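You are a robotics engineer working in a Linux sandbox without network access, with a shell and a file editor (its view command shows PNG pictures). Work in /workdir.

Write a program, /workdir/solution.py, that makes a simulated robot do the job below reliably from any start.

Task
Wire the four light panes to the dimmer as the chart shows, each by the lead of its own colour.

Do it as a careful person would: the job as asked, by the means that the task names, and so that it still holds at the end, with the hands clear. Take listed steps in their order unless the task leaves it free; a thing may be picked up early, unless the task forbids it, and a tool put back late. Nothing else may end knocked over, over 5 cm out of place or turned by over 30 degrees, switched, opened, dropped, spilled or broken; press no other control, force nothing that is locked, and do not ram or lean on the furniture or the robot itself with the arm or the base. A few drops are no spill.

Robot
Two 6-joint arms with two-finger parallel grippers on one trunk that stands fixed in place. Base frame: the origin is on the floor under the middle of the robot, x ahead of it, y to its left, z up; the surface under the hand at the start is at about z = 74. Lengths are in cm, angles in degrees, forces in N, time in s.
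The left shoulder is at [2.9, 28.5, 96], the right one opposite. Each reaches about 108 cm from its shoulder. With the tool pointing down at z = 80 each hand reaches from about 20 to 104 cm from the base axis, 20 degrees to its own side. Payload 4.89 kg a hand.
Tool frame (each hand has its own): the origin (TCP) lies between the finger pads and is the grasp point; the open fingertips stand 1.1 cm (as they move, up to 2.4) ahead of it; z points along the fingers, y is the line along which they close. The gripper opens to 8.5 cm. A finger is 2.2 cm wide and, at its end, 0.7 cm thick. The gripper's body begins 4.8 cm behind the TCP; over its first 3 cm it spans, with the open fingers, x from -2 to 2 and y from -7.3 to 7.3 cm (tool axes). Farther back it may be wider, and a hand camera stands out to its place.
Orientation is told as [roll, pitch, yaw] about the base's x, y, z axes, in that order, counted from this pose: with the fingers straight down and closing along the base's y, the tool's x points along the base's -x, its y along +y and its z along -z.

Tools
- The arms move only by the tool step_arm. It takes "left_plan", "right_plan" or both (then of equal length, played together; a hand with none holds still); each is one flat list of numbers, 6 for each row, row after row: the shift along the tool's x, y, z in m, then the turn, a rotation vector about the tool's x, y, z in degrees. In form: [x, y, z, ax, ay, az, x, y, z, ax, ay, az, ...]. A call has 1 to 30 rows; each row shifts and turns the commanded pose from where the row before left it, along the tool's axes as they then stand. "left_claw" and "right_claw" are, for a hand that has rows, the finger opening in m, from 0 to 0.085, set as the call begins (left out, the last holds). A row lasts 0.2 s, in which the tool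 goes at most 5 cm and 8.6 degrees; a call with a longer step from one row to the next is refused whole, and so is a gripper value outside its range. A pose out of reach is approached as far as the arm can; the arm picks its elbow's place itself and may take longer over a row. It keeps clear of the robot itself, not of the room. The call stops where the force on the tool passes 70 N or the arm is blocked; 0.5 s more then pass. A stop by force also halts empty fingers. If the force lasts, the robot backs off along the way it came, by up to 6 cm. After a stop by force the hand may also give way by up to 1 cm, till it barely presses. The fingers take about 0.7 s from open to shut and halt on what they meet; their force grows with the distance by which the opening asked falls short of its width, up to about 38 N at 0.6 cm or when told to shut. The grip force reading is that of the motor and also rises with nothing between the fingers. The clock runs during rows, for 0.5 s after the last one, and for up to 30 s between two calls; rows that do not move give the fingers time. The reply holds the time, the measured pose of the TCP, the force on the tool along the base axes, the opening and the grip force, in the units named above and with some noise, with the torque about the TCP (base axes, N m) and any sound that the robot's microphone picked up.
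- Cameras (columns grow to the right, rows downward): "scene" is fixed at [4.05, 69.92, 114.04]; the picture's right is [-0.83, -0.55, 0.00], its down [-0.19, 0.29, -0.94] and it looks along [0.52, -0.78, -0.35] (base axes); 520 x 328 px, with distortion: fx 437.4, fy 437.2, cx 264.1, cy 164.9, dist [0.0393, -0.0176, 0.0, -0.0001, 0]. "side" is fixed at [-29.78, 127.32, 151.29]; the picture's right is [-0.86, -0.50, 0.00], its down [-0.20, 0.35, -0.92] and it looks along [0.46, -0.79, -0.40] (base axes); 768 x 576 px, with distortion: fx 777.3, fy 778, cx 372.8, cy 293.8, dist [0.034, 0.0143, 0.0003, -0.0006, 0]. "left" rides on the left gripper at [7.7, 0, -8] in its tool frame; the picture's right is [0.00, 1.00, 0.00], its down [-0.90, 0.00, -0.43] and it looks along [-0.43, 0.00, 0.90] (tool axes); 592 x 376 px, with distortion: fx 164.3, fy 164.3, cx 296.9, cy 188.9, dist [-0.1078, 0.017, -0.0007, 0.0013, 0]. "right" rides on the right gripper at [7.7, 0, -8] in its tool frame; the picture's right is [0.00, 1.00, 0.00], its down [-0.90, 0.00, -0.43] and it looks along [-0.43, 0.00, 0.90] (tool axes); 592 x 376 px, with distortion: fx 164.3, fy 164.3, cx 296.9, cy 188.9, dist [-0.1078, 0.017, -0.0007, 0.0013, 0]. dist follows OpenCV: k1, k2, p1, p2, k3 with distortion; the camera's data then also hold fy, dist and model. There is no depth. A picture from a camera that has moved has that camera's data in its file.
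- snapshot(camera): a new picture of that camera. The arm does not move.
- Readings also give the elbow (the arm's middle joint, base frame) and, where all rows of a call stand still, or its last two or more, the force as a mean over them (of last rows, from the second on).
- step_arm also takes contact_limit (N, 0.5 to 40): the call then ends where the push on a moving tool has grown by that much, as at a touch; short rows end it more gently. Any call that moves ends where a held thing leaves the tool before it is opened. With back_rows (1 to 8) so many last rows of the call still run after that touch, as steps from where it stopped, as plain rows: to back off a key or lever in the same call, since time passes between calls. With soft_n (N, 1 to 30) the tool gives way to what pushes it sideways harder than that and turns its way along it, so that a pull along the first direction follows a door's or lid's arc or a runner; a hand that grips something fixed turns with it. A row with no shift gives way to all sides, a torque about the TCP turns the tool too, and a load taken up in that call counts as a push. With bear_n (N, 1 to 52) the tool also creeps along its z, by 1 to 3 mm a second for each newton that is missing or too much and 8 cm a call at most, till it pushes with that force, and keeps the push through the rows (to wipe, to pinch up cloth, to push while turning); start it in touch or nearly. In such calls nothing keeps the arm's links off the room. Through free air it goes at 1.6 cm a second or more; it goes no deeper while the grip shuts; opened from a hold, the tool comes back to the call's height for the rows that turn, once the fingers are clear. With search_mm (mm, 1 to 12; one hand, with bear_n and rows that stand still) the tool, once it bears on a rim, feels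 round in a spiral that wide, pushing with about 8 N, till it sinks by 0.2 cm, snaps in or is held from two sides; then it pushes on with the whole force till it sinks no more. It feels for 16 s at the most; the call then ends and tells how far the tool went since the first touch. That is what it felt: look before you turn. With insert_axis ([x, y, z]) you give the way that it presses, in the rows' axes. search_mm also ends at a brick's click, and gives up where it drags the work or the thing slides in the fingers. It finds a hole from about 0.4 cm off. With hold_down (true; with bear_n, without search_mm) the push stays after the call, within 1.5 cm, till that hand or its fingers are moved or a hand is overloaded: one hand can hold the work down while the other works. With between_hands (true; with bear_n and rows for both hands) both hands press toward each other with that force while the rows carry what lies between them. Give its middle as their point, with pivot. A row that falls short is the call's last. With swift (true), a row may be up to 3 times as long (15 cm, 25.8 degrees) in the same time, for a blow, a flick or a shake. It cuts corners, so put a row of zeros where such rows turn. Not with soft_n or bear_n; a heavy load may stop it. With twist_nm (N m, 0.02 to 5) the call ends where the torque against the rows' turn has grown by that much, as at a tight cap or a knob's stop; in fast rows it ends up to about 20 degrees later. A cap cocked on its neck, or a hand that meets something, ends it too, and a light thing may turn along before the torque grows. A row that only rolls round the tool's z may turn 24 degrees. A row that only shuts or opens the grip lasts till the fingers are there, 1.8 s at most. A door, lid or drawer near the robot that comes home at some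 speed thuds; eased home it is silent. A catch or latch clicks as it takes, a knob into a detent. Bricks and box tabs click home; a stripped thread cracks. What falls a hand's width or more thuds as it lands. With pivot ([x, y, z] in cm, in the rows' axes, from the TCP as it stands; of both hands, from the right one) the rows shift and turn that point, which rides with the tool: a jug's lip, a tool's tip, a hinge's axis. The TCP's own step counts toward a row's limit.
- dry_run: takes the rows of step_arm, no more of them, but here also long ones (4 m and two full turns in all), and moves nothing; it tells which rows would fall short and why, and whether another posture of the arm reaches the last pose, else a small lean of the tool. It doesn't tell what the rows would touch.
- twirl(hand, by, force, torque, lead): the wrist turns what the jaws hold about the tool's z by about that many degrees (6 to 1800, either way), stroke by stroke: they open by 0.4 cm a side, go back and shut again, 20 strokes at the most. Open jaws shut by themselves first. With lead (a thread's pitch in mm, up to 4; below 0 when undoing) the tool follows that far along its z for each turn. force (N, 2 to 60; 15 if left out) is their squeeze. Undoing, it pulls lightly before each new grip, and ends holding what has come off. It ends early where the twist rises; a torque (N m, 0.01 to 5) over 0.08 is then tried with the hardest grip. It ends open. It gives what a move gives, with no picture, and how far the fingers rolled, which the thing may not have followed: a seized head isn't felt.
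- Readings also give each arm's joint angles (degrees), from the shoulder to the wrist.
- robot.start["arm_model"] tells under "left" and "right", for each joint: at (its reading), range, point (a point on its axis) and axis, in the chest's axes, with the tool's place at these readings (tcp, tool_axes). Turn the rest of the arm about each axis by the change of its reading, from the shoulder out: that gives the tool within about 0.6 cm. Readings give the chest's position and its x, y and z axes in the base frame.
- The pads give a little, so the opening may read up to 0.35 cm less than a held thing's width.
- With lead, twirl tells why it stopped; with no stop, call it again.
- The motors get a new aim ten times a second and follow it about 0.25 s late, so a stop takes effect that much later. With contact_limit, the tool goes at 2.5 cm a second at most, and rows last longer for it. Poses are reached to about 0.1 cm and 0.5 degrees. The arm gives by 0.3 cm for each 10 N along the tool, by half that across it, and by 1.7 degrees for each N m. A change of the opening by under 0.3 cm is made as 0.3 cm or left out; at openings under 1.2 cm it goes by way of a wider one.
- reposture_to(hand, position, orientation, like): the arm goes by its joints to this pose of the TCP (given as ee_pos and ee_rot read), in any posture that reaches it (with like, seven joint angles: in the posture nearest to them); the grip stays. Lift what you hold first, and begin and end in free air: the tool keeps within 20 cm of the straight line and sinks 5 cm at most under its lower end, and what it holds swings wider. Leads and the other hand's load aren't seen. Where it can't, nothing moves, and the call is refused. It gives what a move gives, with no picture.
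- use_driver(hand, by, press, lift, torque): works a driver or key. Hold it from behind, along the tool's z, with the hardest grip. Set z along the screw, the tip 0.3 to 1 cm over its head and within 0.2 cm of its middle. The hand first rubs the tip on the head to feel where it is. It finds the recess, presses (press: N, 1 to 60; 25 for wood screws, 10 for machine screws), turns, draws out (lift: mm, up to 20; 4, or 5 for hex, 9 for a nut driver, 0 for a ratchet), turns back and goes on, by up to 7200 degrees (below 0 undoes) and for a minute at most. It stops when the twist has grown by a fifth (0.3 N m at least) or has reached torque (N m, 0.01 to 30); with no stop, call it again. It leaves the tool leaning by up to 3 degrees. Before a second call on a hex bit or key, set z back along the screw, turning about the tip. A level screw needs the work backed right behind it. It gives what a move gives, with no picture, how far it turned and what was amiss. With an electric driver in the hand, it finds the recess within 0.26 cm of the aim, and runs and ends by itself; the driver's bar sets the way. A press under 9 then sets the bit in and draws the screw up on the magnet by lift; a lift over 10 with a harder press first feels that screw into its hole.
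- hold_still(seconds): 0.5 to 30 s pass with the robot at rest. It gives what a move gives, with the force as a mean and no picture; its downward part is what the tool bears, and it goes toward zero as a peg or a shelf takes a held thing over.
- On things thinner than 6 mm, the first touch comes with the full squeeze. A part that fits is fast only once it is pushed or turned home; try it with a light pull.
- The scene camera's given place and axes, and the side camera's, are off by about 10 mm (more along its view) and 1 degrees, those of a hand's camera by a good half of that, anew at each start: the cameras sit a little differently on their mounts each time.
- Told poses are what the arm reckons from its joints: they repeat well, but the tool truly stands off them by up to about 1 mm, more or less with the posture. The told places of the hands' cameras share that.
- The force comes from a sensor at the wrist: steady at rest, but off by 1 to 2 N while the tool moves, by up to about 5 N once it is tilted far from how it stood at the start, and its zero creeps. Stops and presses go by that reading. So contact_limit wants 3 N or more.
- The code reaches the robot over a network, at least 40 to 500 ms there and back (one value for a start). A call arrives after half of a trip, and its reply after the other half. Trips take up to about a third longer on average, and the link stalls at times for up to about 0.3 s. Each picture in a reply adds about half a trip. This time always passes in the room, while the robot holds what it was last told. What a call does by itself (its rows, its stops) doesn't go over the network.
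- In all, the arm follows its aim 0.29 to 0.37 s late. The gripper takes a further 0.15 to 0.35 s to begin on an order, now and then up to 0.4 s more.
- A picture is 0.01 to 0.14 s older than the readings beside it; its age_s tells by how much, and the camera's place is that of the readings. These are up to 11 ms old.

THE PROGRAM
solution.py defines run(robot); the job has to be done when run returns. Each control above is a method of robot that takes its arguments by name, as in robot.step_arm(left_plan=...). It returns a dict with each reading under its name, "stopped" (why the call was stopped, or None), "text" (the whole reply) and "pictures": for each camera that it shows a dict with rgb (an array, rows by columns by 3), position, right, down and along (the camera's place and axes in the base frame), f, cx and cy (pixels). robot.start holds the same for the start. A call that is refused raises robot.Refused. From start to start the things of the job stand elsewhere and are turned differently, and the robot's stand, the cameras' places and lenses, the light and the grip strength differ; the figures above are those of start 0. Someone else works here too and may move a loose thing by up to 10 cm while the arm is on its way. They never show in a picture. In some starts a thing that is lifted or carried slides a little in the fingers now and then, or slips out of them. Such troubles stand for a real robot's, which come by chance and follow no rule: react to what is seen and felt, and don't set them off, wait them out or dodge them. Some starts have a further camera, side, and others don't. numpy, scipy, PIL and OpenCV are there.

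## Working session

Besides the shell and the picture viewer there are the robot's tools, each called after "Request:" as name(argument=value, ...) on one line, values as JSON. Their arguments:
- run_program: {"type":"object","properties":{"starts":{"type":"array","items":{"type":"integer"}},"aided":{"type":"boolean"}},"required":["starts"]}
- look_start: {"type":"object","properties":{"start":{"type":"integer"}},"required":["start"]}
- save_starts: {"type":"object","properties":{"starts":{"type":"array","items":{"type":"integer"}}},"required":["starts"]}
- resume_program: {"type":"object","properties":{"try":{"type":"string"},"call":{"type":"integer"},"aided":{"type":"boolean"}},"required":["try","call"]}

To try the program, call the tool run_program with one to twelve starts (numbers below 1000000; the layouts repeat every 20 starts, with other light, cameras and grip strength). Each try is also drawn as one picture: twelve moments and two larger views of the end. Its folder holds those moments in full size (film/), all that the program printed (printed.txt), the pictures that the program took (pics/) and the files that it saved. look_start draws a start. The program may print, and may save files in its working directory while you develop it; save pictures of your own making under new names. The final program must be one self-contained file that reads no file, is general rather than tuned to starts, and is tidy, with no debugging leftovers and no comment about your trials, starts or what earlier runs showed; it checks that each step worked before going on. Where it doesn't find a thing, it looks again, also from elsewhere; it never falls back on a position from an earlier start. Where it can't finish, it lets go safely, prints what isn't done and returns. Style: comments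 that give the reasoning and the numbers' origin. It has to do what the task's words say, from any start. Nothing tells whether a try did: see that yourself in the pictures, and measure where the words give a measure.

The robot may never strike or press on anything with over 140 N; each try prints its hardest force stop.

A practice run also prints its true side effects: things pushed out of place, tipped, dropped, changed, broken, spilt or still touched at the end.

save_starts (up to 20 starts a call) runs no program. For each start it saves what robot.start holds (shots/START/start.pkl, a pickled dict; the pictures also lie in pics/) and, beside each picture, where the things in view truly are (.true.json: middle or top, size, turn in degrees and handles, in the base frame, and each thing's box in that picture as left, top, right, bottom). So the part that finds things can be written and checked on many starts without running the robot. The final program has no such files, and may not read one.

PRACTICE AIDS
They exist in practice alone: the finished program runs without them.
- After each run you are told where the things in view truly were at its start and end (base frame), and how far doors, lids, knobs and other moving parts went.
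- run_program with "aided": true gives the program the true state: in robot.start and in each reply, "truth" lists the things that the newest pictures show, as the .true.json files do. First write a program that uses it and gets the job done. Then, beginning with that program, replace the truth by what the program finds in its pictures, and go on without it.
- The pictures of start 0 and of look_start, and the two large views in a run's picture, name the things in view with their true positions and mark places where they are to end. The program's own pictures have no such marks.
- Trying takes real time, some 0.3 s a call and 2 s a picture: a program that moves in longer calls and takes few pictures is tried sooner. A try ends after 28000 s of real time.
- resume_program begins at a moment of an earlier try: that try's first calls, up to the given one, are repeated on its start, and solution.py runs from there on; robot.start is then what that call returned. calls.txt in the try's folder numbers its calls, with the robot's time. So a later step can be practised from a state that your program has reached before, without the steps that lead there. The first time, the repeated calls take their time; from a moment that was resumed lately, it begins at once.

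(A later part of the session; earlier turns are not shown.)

```bash
cd /workdir && cat src/h_job.py
```

```text
# ---------------------------------------------------------------- the job

FEW_CORDS = 0.6     # less cord than this (cm) under the fingers is only blur from nearby
GENTLE_PULL = 4.5   # above the noise of a moving hand's force reading, below the 7 N at which a box slides

# Where the pin is tried (left, up). The hole takes it from 0.2 cm off, so steps of 0.27 leave no gaps;
# up and down come first, as that is how a plug shifts between the pads.
PROBES = [(0, 0), (0, 0.27), (0, -0.27), (0, 0.54), (0.23, 0.14), (-0.23, -0.14), (-0.23, 0.14), (0.23, -0.14), (0, -0.54)]

# A pin that binds in its socket is rocked by these (pitch, yaw) under this push. A plug latches at 12 to 17 N,
# and a held box may slip from 18 N on, so more than that is tried last.
ROCKING = [(sign * tilt * np.array(way), push) for push, tilt in ((16.5, 1.5), (16.5, 2.5), (19.0, 2.0), (22.0, 2.0))
           for way in ((1, 0), (0, 1)) for sign in (-1, 1)]

# From where the table is pictured (x, distance from the middle, height); the later ones when a plug is not found.
OVERVIEWS = [(47, 14, 24), (38, 9, 22), (50, 26, 28), (55, 9, 28), (38, 26, 26)]


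class Job(Rig):
    def __init__(self, robot):
        super().__init__(robot)
        self.wanted = []        # (box, socket index, colour) for all eight sockets
        self.doubtful = []      # (box, socket index) where a plug sits that may not be latched
        self.views = []         # the latest pictures: two of the boxes' fronts, then two from above
        self.plugs = {}         # the loose plugs in them, by colour
        self.held = None        # the grasp, while a plug is in a hand
        self.pull = GENTLE_PULL     # how hard that hand may pull at the cord; 0 once the cord has held it back
        self.holder = None      # the hand that presses on a box
        self.lifter = None      # the hand that holds a screen up
        self.unchecked = []     # (box, colour) for each try that is left to draw a lead from under a box
        self.tried = []         # the grasps that did not end in a socket, so that they are not simply repeated
        self.covered = set()    # the colours of which a plug looked clear from afar but not from near
        self.nearest = np.inf   # the least x at which a plug has been seen: the table reaches that far
        self.setbacks = collections.Counter()       # failed steps, by the lead's colour

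    # ---- looking

    def station(self, hand, x, y, z, pitch=0):
        """A pose on this hand's side of the dimmer (before that is found: of the robot's middle)."""
        middle = self.boxes[0].middle[1] if self.boxes else 0.0
        return Pose([x, middle + self.arms[hand].side * y, TABLE_Z + z], [0, pitch, 0])

    def look_with_both(self, x, y, z, pitch=0):
        """Both hands go to like places on their own sides and take a picture."""
        # The hand that is farther over to the other side makes way first.
        for hand in sorted(HANDS, key=lambda hand: self.arms[hand].side * (self.pose(hand).place - self.station(hand, x, y, z).place)[1]):
            # Near its shoulder a hand cannot tip as far forward, and near a box it has to stay higher.
            goals = [self.station(hand, x, y, z + higher, pitch * share) for higher in (0, 5, 10) for share in (1.0, 0.8, 0.6)]
            self.travel(hand, next((goal for goal in goals if self.room(hand, goal, 8.5) > 1.0), goals[0]), 8.5)
        return [self.look(hand) for hand in HANDS]

    def park(self, hand):
        if not self.pose(hand).is_near(self.arms[hand].parked, 1.0):
            self.travel(hand, self.arms[hand].parked, 0.0)

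    def survey(self):
        """Find the boxes, calibrate both cameras on their rings, and read the chart."""
        self.move({hand: [self.pose(hand).at_height(max(self.pose(hand).place[2], OVER_SCREENS_Z + 3))] for hand in HANDS})
        self.look_with_both(44, 14, 28)     # a camera's first picture tells it the table's colour
        for x, y in ((41, 14), (36, 20), (44, 14), (32, 14)):
            self.boxes = []
            views = self.look_with_both(x, y, 17, -40)
            self.boxes = find_boxes(views) or []
            if self.boxes and self.calibrate(views):
                break
        else:
            raise Trouble("the dimmer and the screens were not found")
        for hand, x, y, z in (("left", 46, 14, 32), ("right", 46, 14, 32), ("left", 52, 0, 36), ("right", 38, 0, 40)):
            self.park(other_hand(hand))
            self.travel(hand, self.station(hand, x, y, z, -70))
            order = read_chart(self.look(hand), self.boxes[0])
            if order:
                break
        else:
            raise Trouble("the chart could not be read")
        self.wanted = [(self.boxes[0], index, colour) for index, colour in enumerate(order)]
        self.wanted += [(box, index, colour) for box in self.boxes[1:] for index, colour in enumerate(box.kinds)]
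        self.unchecked = [pair for pair in itertools.product(self.boxes, COLOURS) for _ in range(3)]

    def calibrate(self, views):
        """A camera's told mount is off by up to a centimetre. The rings stand still, so seeing them with
        the hand turned several ways shows that error. Tells whether the pictures then agree."""
        for hand in HANDS:
            self.park(other_hand(hand))
            for pitch, turn, distance, sight in ((-40, 0, 18, 30), (-40, -35, 20, 30), (-40, 35, 20, 30),
                                                 (-58, 0, 20, 22), (-15, 0, 19, 35)):
                pose = viewing_pose(self.boxes[0].middle, [0, pitch, turn * self.arms[hand].side], distance, sight)
                if self.room(hand, pose, 8.5) > 1.0:
                    self.travel(hand, pose, 8.5)
                    views = views + [self.look(hand)]
        mounts = [camera.mount for camera in self.cameras.values()]
        for reach in (2.0, 0.6):    # first within the uncalibrated error, short of the next ring; then close by
            sightings = sight_rings(views, self.boxes, reach)
            if len(sightings) < 24:
                return False
            misses = adjust(sightings, self.boxes, mounts)
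        seen = {(box, index) for _, box, index, _ in sightings}
        return len(seen) == 8 and np.percentile(misses, 80) < 1.0

    def follow_box(self, box, views):
        """Bring a box's pose up to date, as it may have been moved. Tells whether its rings were seen."""
        score, found = max((search_box(view, box.kinds, box) for view in views), key=lambda result: result[0])
        if score > CLEAR_BOX and (np.linalg.norm(found.middle - box.middle) > 1.5 or abs(found.yaw - box.yaw) > 12):
            box.middle, box.yaw = found.middle, found.yaw
        sightings = sight_rings(views, [box], 1.5)
        if sightings:
            adjust(sightings, [box], yaw_doubt=3.0)
        return bool(sightings)

    def look_over(self, overview):
        """Picture the boxes and the table, and check what is in each socket."""
        self.views = self.look_with_both(self.boxes[0].middle[0] - 16, 14, 17, -40)
        for box in self.boxes:
            self.follow_box(box, self.views)
        self.views += self.look_with_both(*overview)
        self.doubtful = []
        for box, index, colour in self.wanted:
            # A cord may hide a plug from one camera, or pass for one, so what is believed changes only if all agree.
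            seen = {plug_in_socket(view, box, index, colour) for view in self.views
                    if view.shows(view.project(box.at(-2.0, box.offsets[index])))}
            if index in box.plugged and seen == {False} and self.ring_shows(box, index):
                del box.plugged[index]
            elif index not in box.plugged and seen == {True} and not self.ring_shows(box, index):
                box.plugged[index] = colour
                self.doubtful.append((box, index))
        for colour in COLOURS:
            plugs = loose_plugs(self.views, colour, self.boxes) if self.open_sockets(colour) else []
            self.plugs[colour] = [plug for plug in plugs if plug.score > SURE_PLUG or self.among_leads(plug.middle)]
            self.nearest = min([self.nearest] + [plug.middle[0] for plug in plugs if plug.score > CLEAR_PLUG])

    def ring_shows(self, box, index):
        """Whether the socket looks empty from the front; from above, a plug may pass for the ring."""
        return any(match_ring(view, box.kinds[index], box.socket(index), box.yaw, 1.0) is not None for view in self.views[:2])

    # ---- choosing

    def open_sockets(self, colour=None):
        return [(box, index) for box, index, wanted in self.wanted if index not in box.plugged and colour in (None, wanted)]

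    def among_leads(self, place):
        """Whether this place is in front of the row of boxes; other things stand beyond its ends."""
        return abs(place[1] - self.boxes[0].middle[1]) < 30

    def pairings(self, plugs, sockets):
        """Each of a lead's loose plugs with its socket. A lead lies as a U; its left end has to go to
        the socket on the left, or the cord gets a loop and is then barely long enough."""
        if len(plugs) == 2:
            left = unit(plugs[0].heading + 90) + unit(plugs[1].heading + 90)
            plugs = sorted(plugs, key=lambda plug: plug.middle @ left)
            sockets = sorted(sockets, key=lambda socket: socket[0].socket(socket[1])[1])
        return zip(plugs, sockets)

    def grasp_for(self, plug, socket):
        """The square grasp for that socket if the plug lies free; else one that serves to lay it free, or None."""
        square, choices = None, []
        if socket:
            cords = Cords(self.views, self.boxes, plug.middle, 7.0, plug)
            square, choices = square_grasp(self.arms, self.boxes, plug, socket), body_grasps(cords, plug)
            in_the_way = max(cords.under(plug.middle + 0.2 * unit(plug.heading), plug.heading, 1.7, OPENING / 2 + 0.7))
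            if square and in_the_way < FEW_CORDS and not any(map(square.is_like, self.tried)):
                return square
        choices = [*choices, *cord_grasps(Cords(self.views, self.boxes, plug.middle, 13.0), plug)]
        return cheapest_grasp(self.arms, self.boxes, choices, self.tried) or square

    def choose(self, least_score):
        """The next grasp, or None if no plug is seen that can be taken. Where a lead has too few plugs in
        plain view, what fits a plug by more than `least_score` is taken for a covered one."""
        choices = []
        for colour, plugs in self.plugs.items():
            sockets = self.open_sockets(colour)
            clear = [plug for plug in plugs if plug.score > (SURE_PLUG if colour in self.covered else CLEAR_PLUG)][:len(sockets)]
            covered = [(plug, None) for plug in plugs[len(clear):] if plug.score > least_score]
            for plug, socket in [*self.pairings(clear, sockets), *covered[:2 * (len(clear) < len(sockets))]]:
                # Plugs near the boxes go first, before seated leads come to lie over them. A lead's end for the
                # screen goes before its other end, which opens the U; once begun, the lead is finished, and a
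                # plug that has been laid free is taken at once. A lead that has given trouble waits.
                rank = 3 * self.setbacks[colour] - plug.middle[0] / 2 - 3 * (len(sockets) == 1)
                if socket:
                    rank -= 3 * (not socket[0].is_dimmer)
                    rank -= 10 * any(last.plug.colour == colour and not last.socket for last in self.tried[-1:])
                choices.append((rank + (0 if socket else 10 * (1 - plug.score)), plug, socket))
        grasps = (self.grasp_for(plug, socket) for _, plug, socket in sorted(choices, key=lambda choice: choice[0]))
        return next(filter(None, grasps), None)

    def free_spots(self, grasp, aim):
        """Poses in which to lay the held plug down, the best first: on bare table well clear of the boxes, within the
        lead's length, turned so that the plug can then be taken squarely, and near the `aim` or else near the hand."""
        here, colour = self.pose(grasp.hand), grasp.plug.colour
        cords = Cords(self.views, self.boxes, here.place, 22.0, None if grasp.by_cord else grasp.plug)
        seated = [box.socket(index) for box, index, wanted in self.wanted if wanted == colour and index in box.plugged]
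        # A lead is 60 cm long. But where a plug is only guessed at, the cord may have been taken anywhere.
        leashes = [(socket, 38 if grasp.plug.score > CLEAR_PLUG else np.linalg.norm(grasp.pose.place - socket) + 2) for socket in seated]
        choices = []
        for dx, dy, turn in itertools.product(np.arange(-18, 19, 2.0), np.arange(-18, 19, 2.0), (0, 40, -40, 80, -80)):
            turned = here.angles[2] + turn - grasp.pose.angles[2]
            pose = Pose(here.at_height(grasp.pose.place[2]).place + [dx, dy, 0], grasp.pose.angles + [0, 0, turned])
            to_plug = Rotation.from_euler("z", turned, degrees=True).apply(grasp.plug.middle - grasp.pose.place)
            plug, shift = Plug(colour, pose.place + to_plug, grasp.plug.heading + turned, 1.0), pose.place - grasp.pose.place
            clear = min((box.middle - plug.middle) @ unit(box.yaw) for box in self.boxes
                        if box.is_dimmer or abs((plug.middle - box.middle) @ unit(box.yaw + 90)) < box.width / 2 + 7)
            # A cord can only pull, so then the hand has to go ahead of the plug, by more than the slack.
            follows = not grasp.by_cord or (shift @ unit(plug.heading) < -5 and shift @ unit(grasp.plug.heading) < 0)
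            if follows and clear > 10 and plug.middle[0] > self.nearest and self.among_leads(plug.middle) \
                    and all(np.linalg.norm(pose.place - socket) < length for socket, length in leashes):
                cost = np.hypot(dx, dy) / 8 if aim is None else np.linalg.norm(plug.middle - aim) / 2
                choices.append((cost + abs(turn) / 40 + max(cords.under(plug.middle, plug.heading, 4.0, 3.5)) / 2, plug, pose))
        for _, plug, pose in sorted(choices, key=lambda choice: choice[0]):
            if room_for_grasp(self.arms, grasp.hand, self.boxes, pose, grasp.opening) > 0.5 \
                    and all(square_grasp(self.arms, self.boxes, plug, socket) for socket in self.open_sockets(colour)):
                yield pose

    # ---- handling a plug

    def take(self, grasp):
        """Look at the plug again on the way down, as it may have been moved, and shut the fingers on it."""
        hand = grasp.hand
        self.tried.append(grasp)
        self.park(other_hand(hand))
        self.travel(hand, grasp.pose.shifted(8.5 * UP), grasp.opening)
        if grasp.by_cord:
            self.covered.discard(grasp.plug.colour)
        else:
            grasp = self.aim(grasp)
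        if grasp.socket:
            self.move({hand: [grasp.pose.shifted(4 * UP)]}, rest=1, contact_limit=6)
            grasp = self.aim(grasp)
        above = grasp.pose.shifted(0.8 * UP)
< truncated lines 230-283 >
...g on a free spot; if a cord does not let it get there, then right here or where it came from."""
        grasp, hand = self.held, self.held.hand
        free = list(itertools.islice(self.free_spots(grasp, aim), 1)) if self.pull else []
        for spot in [*free, None, grasp.pose]:
            here = self.pose(hand)
            spot = spot or Pose([*here.place[:2], grasp.pose.place[2]], [*grasp.pose.angles[:2], here.angles[2]])
            if self.gap(hand) > grasp.gaps[0] / 2 and spot.place[0] > min(self.nearest, grasp.pose.place[0]) - 2:
                try:
                    self.carry(hand, spot.shifted(1.2 * UP))
                except Trouble:
                    continue
                self.move({hand: [spot.shifted(0.1 * UP)]}, step=0.2, contact_limit=4)
                break
        self.held = None
        self.grip(hand, max(grasp.opening, self.gap(hand) + 1.0))

    # ---- a lead under a box

    def free_a_lead(self):
        """Draw a lead from under a box, and tell whether there was one. A cord cannot
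        slide under a box, so what has been seen to lie free is not checked again."""
        while self.unchecked:
            box, colour = self.unchecked.pop(0)
            # The far camera sees too little of a cord in a box's shade.
            place = runs_under(min(self.views[2:], key=lambda view: np.linalg.norm(view.place - box.middle)), box, colour)
            if place is not None and self.draw_out(box, colour, place):
                return True
        return False

    def draw_out(self, box, colour, place):
        """A box that stands on a cord would be dragged along, so one hand sees to the box
        while the other draws the lead out. Tells whether there was room for both."""
        helper = "left" if place[1] > self.boxes[0].middle[1] else "right"

        def help_for(grasp):
            balls = None if grasp.hand == helper else way_down(self.arms[grasp.hand], grasp.pose, grasp.opening)
            poses = [] if balls is None else helping_poses(box, place)
            return next((pose for pose in poses if self.room(helper, pose, 0.0 if box.is_dimmer else FRAME_OPENING, balls) > 0.4), None)

        # The plug nearer to that place is on the strand that runs farther under the box.
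        choices = [(cost + np.linalg.norm(plug.middle - place) / 5, grasp) for plug in self.plugs[colour] if plug.score > CLEAR_PLUG
                   for cost, grasp in body_grasps(Cords(self.views, self.boxes, plug.middle, 7.0, plug), plug) if help_for(grasp)]
        grasp = cheapest_grasp(self.arms, self.boxes, choices, self.tried)
        if grasp is None:
            return False
        self.take(grasp)
        self.pull = 0.0     # should the helper fail, the plug stays here
        start, pose = grasp.plug.middle, help_for(grasp)
        if box.is_dimmer:
            self.travel(helper, pose, 0.0, contact_limit=8)
            self.move({helper: [pose.shifted(1.3 * unit(box.yaw))]}, step=0.3, contact_limit=5)
            self.pull = 12.0    # twice the friction under half of its weight
            self.put_down(start - 12 * unit(box.yaw))       # straight away from the fingertips
            self.park(helper)
        else:
            self.lift_screen(helper, box, pose)
            self.pull = GENTLE_PULL
            self.put_down(start + 25 * (start - place) / np.linalg.norm(start - place))
        return True

    def lift_screen(self, hand, screen, pose):
        """Take a screen by its frame and raise it by a few cords' thickness."""
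        self.travel(hand, pose.at_height(OVER_SCREENS_Z), FRAME_OPENING)
        self.lifter = hand
        if self.move({hand: [pose]}, rest=1, contact_limit=5):
            raise Trouble("the screen's frame is not where it was expected")
        self.grip(hand, 0.0)
        if abs(self.gap(hand) - FRAME_THICKNESS) > 0.5:
            raise Trouble("the fingers did not take the screen's frame")
        # The foot's weight lies in front of the frame, so the foot swings back by some 0.35 cm; the hand makes up for that.
        self.move({hand: [pose.shifted(1.4 * UP - 0.35 * unit(screen.yaw))]}, step=0.3, rest=2)
        if self.force(hand)[2] > -6:        # half of its weight
            raise Trouble("the screen did not come up")

    def release_screen(self):
        hand, self.lifter = self.lifter, None
        if self.gap(hand) < FRAME_OPENING - 1:
            self.move({hand: [self.pose(hand).at_height(TABLE_Z + FRAME_HEIGHT - 0.6)]}, step=0.2, contact_limit=5)
            self.grip(hand, FRAME_OPENING)
        self.move({hand: [self.pose(hand).at_height(OVER_SCREENS_Z)]}, step=1.5)

    # ---- plugging in

    def face_socket(self, box, index, distance):
        """Pictures of the socket by the hand that holds the plug, one after the other. The hand tips forward,
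        which brings the box out from behind the fingers, and stands aside, or the cord would hide the ring."""
        hand = self.held.hand
        for aside in self.arms[hand].side * np.array([2.5, -2.5, 6.0]):
            for pitch, turn in itertools.product((-30, -20, -42), (0, 25, -25)):
                pose = viewing_pose(box.socket(index), [0, pitch, box.yaw + turn], distance, aside=aside)
                if self.room(hand, pose, OPENING) > 0.8 and self.route(hand, pose, 0.0):
                    self.carry(hand, pose)
                    yield self.look(hand)
                    break

    def hold_box(self, box, index):
        """The other hand presses the box onto the table with its shut fingertips, and leaves the push on.
        Gives the roll that keeps the plugging hand clear of it."""
        hand = plugging_hand(box, index)
        hold = best_hold(self.arms, self.boxes, box, index, hand)
        if hold is None:
            raise Trouble("there is no room to hold the box")
        holder, (pose, roll) = other_hand(hand), hold
        self.travel(holder, pose.at_height(max(pose.place[2] + 3, TRAVEL_Z)), 0.0)
        self.holder = holder
        if self.move({holder: [pose.shifted(0.8 * UP)]}, contact_limit=6) \
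                or not self.move({holder: [pose.shifted(-0.6 * UP)]}, step=0.2, contact_limit=4):
            raise Trouble("the box's top is not where it was expected")
        idle, press = self.force(holder), dict(bear_n=HOLD_FORCE, hold_down=True, insert_axis=(-pose.axes[2]).tolist())
        self.move({holder: []}, rest=5, **press)
        # As it bends, the arm also shoves the box on with 5 to 14 N, which would add to the plug's push.
        # So it is drawn back until it pulls against that push instead.
        shove = (self.force(holder) - idle - HOLD_PULL * unit(box.yaw)) * [1, 1, 0]
        self.move({holder: [self.pose(holder).shifted(ARM_GIVE * shove)]}, step=0.25, rest=3, **press)
        if self.force(holder)[2] < 0.7 * HOLD_FORCE:
            raise Trouble("the hold did not build up")
        return roll

    def release_box(self):
        holder, self.holder = self.holder, None
        self.move({holder: [self.pose(holder).shifted(4.5 * UP)]}, step=1.5)

    def depth(self, box):
        """How deep the held plug's pin is behind the box's front."""
        pose = self.pose(self.held.hand)
        return (pose.place + pose.axes @ [-PIN_REACH, 0.0, PLUG_DROP] - box.middle) @ unit(box.yaw)

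    def find_hole(self, box, index, roll):
        """Feel for the socket with the held plug's pin, and leave the pin part way in."""
        hand = self.held.hand
        self.carry(hand, plugging_pose(box, index, -0.8, roll))
        for left, up in PROBES:
            ready = plugging_pose(box, index, -0.5, roll).shifted(left * unit(box.yaw + 90) + up * UP)
            self.move({hand: [ready]}, step=0.5, contact_limit=12)
            self.settle(hand, ready)
            # A pin slides in with up to 7 N; on the box's front the push rises at once.
            self.move({hand: [ready.shifted(1.5 * unit(box.yaw))]}, step=0.12, contact_limit=11)
            if self.gap(hand) < self.held.gaps[0] / 2:
                raise Trouble("the plug slipped out")
            if self.depth(box) > 0.45:
                return
            self.move({hand: [ready]}, step=0.5)
        raise Trouble("the pin did not find the socket")

    def push_home(self, box, index):
        """Push the plug on in small steps until its latch is heard, then let go with both hands."""
        hand, inward = self.held.hand, unit(box.yaw)
        roll, rocking = self.pose(hand).angles[0], list(ROCKING)
        pin = np.array([0.5 - PIN_REACH, 0.0, PLUG_DROP])       # the middle of its part in the socket, in the tool's axes
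        for _ in range(40):
            if self.heard("snap") or not rocking or self.depth(box) > PIN_LENGTH + 0.8:
                break
            here, push = self.pose(hand), -self.force(hand) @ inward
            (pitch, turn), wanted = rocking.pop(0) if push > 14.5 else ((0, 0), 18.0)
            goal = Pose(here.place + here.axes @ pin, [roll, pitch, box.yaw + turn])
            # The arm gives by 0.05 cm for each newton at the pin. Yielding to the side also keeps the pin from binding.
            shift = np.clip(0.05 * (wanted - push), -0.1, 0.17) * inward + 0.008 * (self.force(hand) + push * inward)
            if self.move({hand: [goal.shifted(shift - goal.axes @ pin)]}, step=0.1, rest=1):
                break
        if not self.heard("snap"):
            self.move({hand: []}, rest=5)       # the latch may still be creeping over
        if not self.heard("snap"):
            # The first move only takes the bend out of the arm.
            self.move({hand: [Pose(self.pose(hand).place - 1.2 * inward, [roll, 0, box.yaw])]}, step=0.2)
            self.move({hand: [self.pose(hand).shifted(-(self.depth(box) + 1.8) * inward)]}, step=0.3)
            raise Trouble("the plug did not latch")
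        box.plugged[index], self.held = self.held.plug.colour, None
        self.grip(hand, OPENING)
        self.move({hand: [self.pose(hand).shifted(-2.5 * self.pose(hand).axes[:, 2])]}, step=1.0)
        self.release_box()
        self.move({hand: [self.pose(hand).shifted(2.3 * UP - 3 * inward)]})

    def plug_in(self, box, index):
        """Bring the held plug to its socket, have the other hand hold the box, and plug it in."""
        # With the camera 26 cm off, the hand is still clear of a box that has been moved 10 cm towards it.
        if not any(self.follow_box(box, [view]) for view in self.face_socket(box, index, 26.0)):
            raise Trouble("the socket is not in view")
        roll = self.hold_box(box, index)
        # Only now does the box stand as it will for the push.
        for view in self.face_socket(box, index, 19.5):
            sightings = sight_rings([view], [box], 1.2)
            if any(seen == index for _, _, seen, _ in sightings):
                adjust(sightings, [box], yaw_doubt=1.5)
                break
        self.find_hole(box, index, roll)
        self.push_home(box, index)

    def press_again(self, box, index):
        """Take a plug where it hangs in its socket, and latch it."""
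        hand, colour = plugging_hand(box, index), box.plugged.pop(index)
        self.park(other_hand(hand))
        self.travel(hand, plugging_pose(box, index, -8.0).at_height(TRAVEL_Z + 3), OPENING)
        roll = self.hold_box(box, index)
        pose = plugging_pose(box, index, PIN_LENGTH - 0.9, roll)      # it stands out by 0.4 cm to its whole pin
        self.travel(hand, pose.shifted(-3 * pose.axes[:, 2]), OPENING)
        if self.move({hand: [pose]}, step=0.5, contact_limit=6):
            raise Trouble("something is in the way of the fingers")
        below = box.at(-12.0, box.offsets[index], PLUG_RADIUS - SOCKET_HEIGHT)      # where to lay it if it has to come out
        self.shut_on(Grasp(Plug(colour, below, box.yaw, 1.0), hand, Pose([*below[:2], GRASP_Z], [0, 0, box.yaw])))
        self.push_home(box, index)

    # ---- the whole

    def let_go(self):
        """Free the box and lay down the plug, whichever is in hand, and lift the fingers clear."""
        if self.lifter:
            self.release_screen()
        if self.holder:
            self.release_box()
        if self.held:
            with contextlib.suppress(Trouble):      # the plug has to go down even if the other hand cannot make room
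                self.park(other_hand(self.held.hand))
            self.put_down()
        for hand in HANDS:
            if self.pose(hand).place[2] < TRAVEL_Z - 1:
                self.move({hand: [self.pose(hand).at_height(TRAVEL_Z)]})

    def wire(self):
        """Look, do the next thing, and look again, until every plug is seen in its socket."""
        misses = 0      # looks in a row that showed no plug to take
        for _ in range(100):
            colour = None
            try:
                self.let_go()
                self.look_over(OVERVIEWS[misses % len(OVERVIEWS)])
                if self.free_a_lead():
                    continue
                if self.doubtful:
                    self.press_again(*self.doubtful[0])
                    continue
                if not self.open_sockets():
                    return
                grasp = self.choose(0.5 if misses < 2 else 0.0)
                misses = 0 if grasp else misses + 1
                if grasp is None:
                    raise Trouble("no plug was found that can be taken")
                colour = grasp.plug.colour
                self.take(grasp)
                if grasp.socket:
                    self.plug_in(*grasp.socket)
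                    self.tried.remove(grasp)
            except Trouble:
                self.setbacks[colour] += 1
                if sum(self.setbacks.values()) > 25:
                    raise
                self.stand_clear()
        raise Trouble("the leads could not be laid free")

    def stand_clear(self):
        """Let go of everything and take both hands up and away, as far as that can be done safely."""
        with contextlib.suppress(Trouble):
            self.let_go()
        # The hand that is farther over to the other side goes first; if the other is in its way, it tries again.
        for hand in 2 * sorted(HANDS, key=lambda hand: self.arms[hand].side * self.pose(hand).place[1]):
            with contextlib.suppress(Trouble):
                self.park(hand)

    def report(self):
        undone = [f"the {colour} lead in " + (f"dimmer socket {index + 1}" if box.is_dimmer else "its pane's socket")
                  for box, index, colour in self.wanted if index not in box.plugged or (box, index) in self.doubtful]
        if not self.wanted:
            print("Not done: nothing has been wired.")
        else:
            print("Not done: " + "; ".join(undone) + "." if undone else "All four panes are wired as the chart shows.")


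def run(robot):
    job = Job(robot)
    try:
        job.survey()
        job.wire()
    except Trouble as trouble:
        print("Giving up:", trouble)
    job.stand_clear()
    job.report()
```

```bash
cd /workdir && sed -n 225,290p src/h_job.py
```

```text
            grasp = self.aim(grasp)
        if grasp.socket:
            self.move({hand: [grasp.pose.shifted(4 * UP)]}, rest=1, contact_limit=6)
            grasp = self.aim(grasp)
        above = grasp.pose.shifted(0.8 * UP)
        if self.move({hand: [above]}, rest=1, contact_limit=6):
            raise Trouble("something is in the way of the fingers")
        self.settle(hand, above)
        if self.move({hand: [grasp.pose]}, step=0.2, contact_limit=4):
            if not self.pose(hand).is_near(grasp.pose, 0.35):
                raise Trouble("the fingers did not get down to the plug")
            # A fingertip stands on a cord, and would pinch it against the table in shutting.
            self.move({hand: [self.pose(hand).shifted(0.15 * UP)]}, rest=1)
        self.shut_on(grasp)

    def aim(self, grasp):
        """The grasp again, from a new picture of its plug."""
        view, old = self.look(grasp.hand), grasp.plug
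        plug = fit_plug(view, old.colour, old.middle, old.heading + np.arange(-12, 12.1, 1.5), 0.8, 0.05)
        if plug.score < CLEAR_PLUG:
            self.covered.add(plug.colour)
            raise Trouble("the plug is covered, or not where it was")
        if not grasp.socket:
            return Grasp(plug, grasp.hand, grasp.pose.shifted(plug.middle - old.middle), grasp.opening, grasp.gaps)
        again = square_grasp(self.arms, self.boxes, plug, grasp.socket)
        if again is None or abs(again.pose.angles[2] - grasp.pose.angles[2]) > 45:
            raise Trouble("the plug cannot be taken squarely after all")
        return again

    def shut_on(self, grasp):
        """Shut the fingers, and open them again if they meet nothing, or a cord along with the plug."""
        self.grip(grasp.hand, 0.0)
        gap = self.gap(grasp.hand)
        if not grasp.gaps[0] < gap < grasp.gaps[1]:
            self.grip(grasp.hand, grasp.opening)
            raise Trouble(f"the fingers shut to {gap} cm, which is not the plug's width")
        self.held, self.pull = grasp, GENTLE_PULL

    def carry(self, hand, goal):
        """Travel with a plug, and give way if a cord pulls. Tilting the hand changes the force reading
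        too, by 1 N in 9 degrees, so the way is cut into pieces that turn it no more than that."""
        route, steps, first = self.route(hand, goal, 0.0), [self.pose(hand)], 0
        if route is None:
            raise Trouble(f"the {hand} hand has no free way")
        for pose in route:
            steps += steps[-1].towards(pose, 2.0)
        for last, pose in enumerate(steps):
            if pose is steps[-1] or np.linalg.norm((pose.angles - steps[first].angles) * [1, 1, 0.25]) > 7:
                if self.move({hand: steps[first + 1:last + 1]}, contact_limit=self.pull or GENTLE_PULL):
                    reached = min(range(first, last + 1), key=lambda k: np.linalg.norm(steps[k].place - self.pose(hand).place))
                    self.move({hand: steps[max(0, reached - 3):reached][::-1]})
                    self.pull = 0.0
                    raise Trouble("a cord holds the hand back")
                first = last
        if self.gap(hand) < self.held.gaps[0] / 2:
            raise Trouble("the plug slipped out")

    def put_down(self, aim=None):
        """Lay the held plug on a free spot; if a cord does not let it get there, then right here or where it came from."""
        grasp, hand = self.held, self.held.hand
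        free = list(itertools.islice(self.free_spots(grasp, aim), 1)) if self.pull else []
        for spot in [*free, None, grasp.pose]:
            here = self.pose(hand)
            spot = spot or Pose([*here.place[:2], grasp.pose.place[2]], [*grasp.pose.angles[:2], here.angles[2]])
            if self.gap(hand) > grasp.gaps[0] / 2 and spot.place[0] > min(self.nearest, grasp.pose.place[0]) - 2:
                try:
```

```bash
cd /workdir && cat src/e_arm.py src/f_rig.py
```

```text
# ---------------------------------------------------------------- the arms and the room they need

FINGERTIP = 2.41        # how far the nearly shut fingers reach past the TCP, found by touching the table
TRAVEL_Z = TABLE_Z + 11.0           # the fingertips pass 2 cm over the boxes' feet, and 4 over seated plugs
OVER_SCREENS_Z = TABLE_Z + 25.0     # and here 3 cm over the screens' frames


class Pose:
    """A place of the TCP with its orientation as [roll, pitch, yaw]. The yaw may pass 180, which
    says which way round the wrist is wound."""

    def __init__(self, place, angles):
        self.place, self.angles = np.array(place, float), np.array(angles, float)
        self.axes = attitude(*self.angles)

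    def shifted(self, shift):
        return Pose(self.place + shift, self.angles)

    def at_height(self, z):
        return Pose([*self.place[:2], z], self.angles)

    def is_near(self, other, distance):
        return np.linalg.norm(other.place - self.place) < distance and np.abs(other.angles - self.angles).max() < 6

    def row_to(self, other):
        """The row of step_arm that leads to the other pose."""
        turn = Rotation.from_matrix(self.axes.T @ other.axes).as_rotvec(degrees=True)
        return (self.axes.T @ (other.place - self.place) / 100).tolist() + turn.tolist()

    def towards(self, other, step=4.0):
        """Even steps to the other pose, within a row's limits of 5 cm and 8.6 degrees."""
        shift, turn = other.place - self.place, other.angles - self.angles
        count = max(1, int(np.ceil(max(np.linalg.norm(shift) / step, np.abs(turn).sum() / 8.0))))
        return [Pose(self.place + shift * k / count, self.angles + turn * k / count) for k in range(1, count + 1)]


@functools.lru_cache(maxsize=None)
def hand_balls(opening):
    """Balls (x, y, z, radius; tool axes) that fill the hand, after its outline in the fixed cameras' pictures."""
    balls = []
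    for x, side in itertools.product((-1, 1), (-1, 1)):
        for back in (0.45, 1.3, 2.2, 3.2):      # the pads
            balls.append((0.7 * x, side * (opening / 2 + 0.3 + 0.15 * back), FINGERTIP - back, 0.45))
        for back, span, follows in ((4.5, 3.2, 1), (5.4, 4.3, 1), (6.6, 5.1, 0.7), (7.6, 5.9, 0.5),
                                    (8.6, 6.6, 0.2), (10.2, 5.8, 0)):       # outer links, at an opening of 2
            balls.append((0.55 * x, side * (span - 0.9 + follows * (opening - 2) / 2), FINGERTIP - back, 0.9))
        for back, follows in ((4.7, 1.0), (6.0, 0.7), (7.3, 0.4), (8.8, 0.1)):      # the broad inner links
            balls.append((1.3 * x, side * (1.4 + follows * opening / 2), FINGERTIP - back, 0.75))
    balls += [(*(1.9 * unit(angle)[:2]), -9.4, 2.1) for angle in range(0, 360, 45)]      # the round body
    balls += [(0.0, 0.0, z, 4.0) for z in (-12.0, -14.5, -17.0, -19.5)]
    balls += [(x, y, -9.5, 2.3) for x in (6.0, 8.4) for y in (-1.0, 1.0)]       # the camera
    balls += [(-4.3, y, z, 2.3) for y in (-1.2, 1.2) for z in (-9.3, -12.0)]      # the block opposite it
    return np.array(balls)


class Arm:
    """One arm's shape: a turning base, two long links in an upright plane, and an offset wrist."""

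    def __init__(self, hand, start):
        model = start["arm_model"][hand]
        in_base = np.array(start["chest position"]) + np.array(model["point"] + [model["tcp"]]) @ start["chest axes"]
        self.base, shoulder, _, elbow, wrist_1, wrist_2, _, tcp = in_base
        self.side = 1.0 if hand == "left" else -1.0
        across, tool_z = np.array(model["axis"][1]), np.array(model["tool_axes"][2])

        def in_plane(link):
            return np.linalg.norm(link - (link @ across) * across)

        self.upper, self.fore = in_plane(elbow - shoulder), in_plane(wrist_1 - elbow)
        self.offset = abs((wrist_2 - self.base) @ across)
        self.tool = (tcp - wrist_2) @ tool_z
        self.wrist = np.linalg.norm(tcp - self.tool * tool_z - wrist_2)
        # Out to its own side and up, where the other arm can work under it.
        self.parked = Pose([36, 38 * self.side, TABLE_Z + 44], [0, 0, 0])
        self.parked_balls = self.balls(self.parked, 0.0)

    def balls(self, pose, opening):
        """Balls that fill the hand, the wrist and the forearm at this pose; None if it is out of reach."""
        centre = pose.place - self.tool * pose.axes[:, 2]
        dx, dy, _ = centre - self.base
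        if np.hypot(dx, dy) < self.offset + 6:
            return None
        heading = np.degrees(np.arctan2(dy, dx) + self.side * np.arcsin(self.offset / np.hypot(dx, dy)))
        ahead, across = unit(heading), unit(heading + 90)
        link = np.cross(pose.axes[:, 2], across)
        link /= np.linalg.norm(link)
        wrist_2 = centre - self.wrist * link
        wrist_1 = wrist_2 + self.side * self.offset * across
        out, up = (wrist_1 - self.base) @ ahead, wrist_1[2] - self.base[2]
        span = np.hypot(out, up)
        # The last joint stops at 175 degrees. The yaw tells which of its turns is meant.
        roll = np.degrees(np.arctan2(np.cross(link, pose.axes[:, 0]) @ pose.axes[:, 2], -link @ pose.axes[:, 0]))
        roll += 360 * np.round((pose.angles[2] - heading - roll) / 360)
        if not 16 < span < self.upper + self.fore - 1.0 or abs(roll) > 171:
            return None
        rise = np.arctan2(up, out) + np.arccos((self.upper ** 2 + span ** 2 - self.fore ** 2) / (2 * self.upper * span))
        elbow = self.base + self.upper * (np.cos(rise) * ahead + np.sin(rise) * UP)
        hand = hand_balls(round(opening, 1)).copy()
        hand[:, :3] = pose.place + hand[:, :3] @ pose.axes.T
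        housings = [centre, wrist_2, (wrist_1 + wrist_2) / 2, *np.linspace(wrist_1, elbow, 6)]
        return np.vstack([hand, np.column_stack([housings, np.full(len(housings), 5.5)])])


def room_to_blocks(balls, origin, yaw, blocks):
    """The least distance from these balls to blocks, each given as (from, to) in: behind the origin, to its left, above the table."""
    local = (balls[:, :3] - [*origin[:2], TABLE_Z]) @ np.array([unit(yaw), unit(yaw + 90), UP]).T
    return min((np.linalg.norm(np.maximum(np.maximum(low - local, local - high), 0), axis=1) - balls[:, 3]).min()
               for low, high in blocks)


def room_to_boxes(balls, boxes):
    """The least distance from these balls to the boxes and their plugs, the chart behind them and the wall on the right."""
    room = np.inf
    for box in boxes:
        blocks = [((0, -box.width / 2, -9), (BOX_DEPTH, box.width / 2, BOX_HEIGHT))]
        if box.is_dimmer:
            beyond = [((13, -32, -9), (60, 32, 10)), ((18, -32, -9), (60, 32, 36)), ((-90, -99, -9), (60, -62, 99))]
            room = min(room, room_to_blocks(balls, box.middle, 0.0, beyond))
        else:
            blocks += [((FRAME_FROM, -box.width / 2, -9), (FRAME_FROM + FRAME_THICKNESS, box.width / 2, FRAME_HEIGHT))]
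        blocks += [((-BODY_LENGTH - RELIEF_LENGTH, box.offsets[index] - PLUG_RADIUS, SOCKET_HEIGHT - PLUG_RADIUS),
                    (0, box.offsets[index] + PLUG_RADIUS, SOCKET_HEIGHT + PLUG_RADIUS)) for index in box.plugged]
        room = min(room, room_to_blocks(balls, box.middle, box.yaw, blocks))
    return room


def room_between(balls, others):
    distances = np.linalg.norm(balls[:, None, :3] - others[None, :, :3], axis=-1)
    return (distances - balls[:, None, 3] - others[None, :, 3]).min()


# ---------------------------------------------------------------- moving

class Trouble(Exception):
    """A step did not work."""


class Rig:
    """The robot, with what is known of the room that it has to keep clear of."""

    def __init__(self, robot):
        self.robot, self.reading = robot, robot.start
        self.arms = {hand: Arm(hand, robot.start) for hand in HANDS}
        self.cameras = {hand: Camera() for hand in HANDS}
        self.boxes = []

    def pose(self, hand):
        roll, pitch, yaw = self.reading[hand + "_ee_rot"]
        joints = self.reading[hand + "_joint angles"]
        # The first and last joints make the yaw; the two arms are mirror images.
        yaw += 360 * round((self.arms[hand].side * (joints[-1] - joints[0]) - yaw) / 360)
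        return Pose(self.reading[hand + "_ee_pos"], [roll, pitch, yaw])

    def gap(self, hand):
        return self.reading[hand + "_finger_gap"]

    def force(self, hand):
        return np.array(self.reading[hand + "_contact_force"])

    def heard(self, sound):
        return any(line.startswith("heard") and sound in line for line in self.reading["text"].splitlines())

    def look(self, hand):
        return View(self.robot.snapshot(camera=hand)["pictures"][hand], self.cameras[hand])

    def move(self, routes, opening=None, step=4.0, rest=0, **options):
        """Take each hand named straight through its list of poses, then rest for some rows.
        Gives why the robot stopped early, or None."""
        paths = {}
        for hand, route in routes.items():
            paths[hand] = [self.pose(hand)]
            for pose in route:
                paths[hand] += paths[hand][-1].towards(pose, step)
        count = max(map(len, paths.values())) - 1 + rest
        for first in range(0, count, 30):
            orders = dict(options)
            parts = {hand: (path + path[-1:] * count)[first:min(first + 30, count) + 1] for hand, path in paths.items()}
            for hand, part in parts.items():
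                orders[hand + "_plan"] = [value for a, b in zip(part, part[1:]) for value in a.row_to(b)]
                if opening is not None:
                    orders[hand + "_claw"] = opening / 100
            try:
                self.reading = self.robot.step_arm(**orders)
            except self.robot.Refused as refusal:
                raise Trouble(f"a move was refused: {refusal}") from refusal
            if self.reading["stopped"]:
                return self.reading["stopped"]
            # A load bends the arm by up to 2 cm; more than that means that it could not follow.
            if not all(self.pose(hand).is_near(part[-1], 3.0) for hand, part in parts.items()):
                return "the arm fell short"
        return None

    def grip(self, hand, opening):
        # One row at rest lasts until the fingers are there.
        self.move({hand: []}, opening, rest=1)

    def settle(self, hand, pose):
        """A long move may miss by two millimetres, a short one by half a millimetre."""
        if np.linalg.norm(self.pose(hand).place - pose.place) > 0.1:
            self.move({hand: [pose]}, rest=1, contact_limit=8)

    def room(self, hand, pose, opening, other=None):
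        """The room left round an arm at this pose, with the other arm's balls as given or as it stands."""
        balls = self.arms[hand].balls(pose, opening)
        if balls is None:
            return -np.inf
        if other is None:
            mate = other_hand(hand)
            other = self.arms[mate].balls(self.pose(mate), self.gap(mate))
        return min(room_to_boxes(balls, self.boxes), np.inf if other is None else room_between(balls, other) - 0.3)

    def route(self, hand, goal, opening):
        """A way to the goal that stays above the leads and clear of the boxes and the other arm, or None.
        The first that is about as roomy as its ends is taken, failing that the roomiest."""
        start = self.pose(hand)
        opening = max(opening, self.gap(hand))
        if self.room(hand, goal, opening) < 0:
            return None
        best = (0.1, None)
        lowest = TABLE_Z if start.at_height(goal.place[2]).is_near(goal, 1.0) else TRAVEL_Z     # straight up or down needs no height
        for height, back in ((lowest, 0), (TRAVEL_Z, 7), (TRAVEL_Z + 6, 7), (OVER_SCREENS_Z, 0), (OVER_SCREENS_Z, 9),
                             (OVER_SCREENS_Z, -6), (TRAVEL_Z, 16), (OVER_SCREENS_Z + 10, 12)):
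            first, last = (pose.at_height(max(pose.place[2], height)) for pose in (start, goal))
            route = [first, first.shifted([-back, 0, 0]), last.shifted([-back, 0, 0]), last, goal]
            route = [b for a, b in zip([start] + route, route) if np.linalg.norm(b.place - a.place) > 0.01 or b is goal]
            steps = [start] + [pose for a, b in zip([start] + route, route) for pose in a.towards(b, 2.0)]
            # The arm may stand a hair beyond the limits that plans keep to; that must not hold it there.
            rooms = list(itertools.dropwhile(np.isinf, (self.room(hand, pose, opening) for pose in steps)))
            if min(rooms) >= min(1.2, rooms[0], rooms[-1]) - 0.3:
                return route
            best = max(best, (min(rooms), route), key=lambda choice: choice[0])
        return best[1]

    def travel(self, hand, goal, opening=None, **options):
        """Go to the goal by a free way and come to rest there."""
        route = self.route(hand, goal, opening or 0.0)
        if route is None:
            raise Trouble(f"the {hand} hand has no free way")
        stopped = self.move({hand: route}, opening, rest=1, **options)
        if stopped or not self.pose(hand).is_near(goal, 1.0):
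            raise Trouble(f"the {hand} hand did not arrive: {stopped}")


def other_hand(hand):
    return HANDS[1 - HANDS.index(hand)]
```

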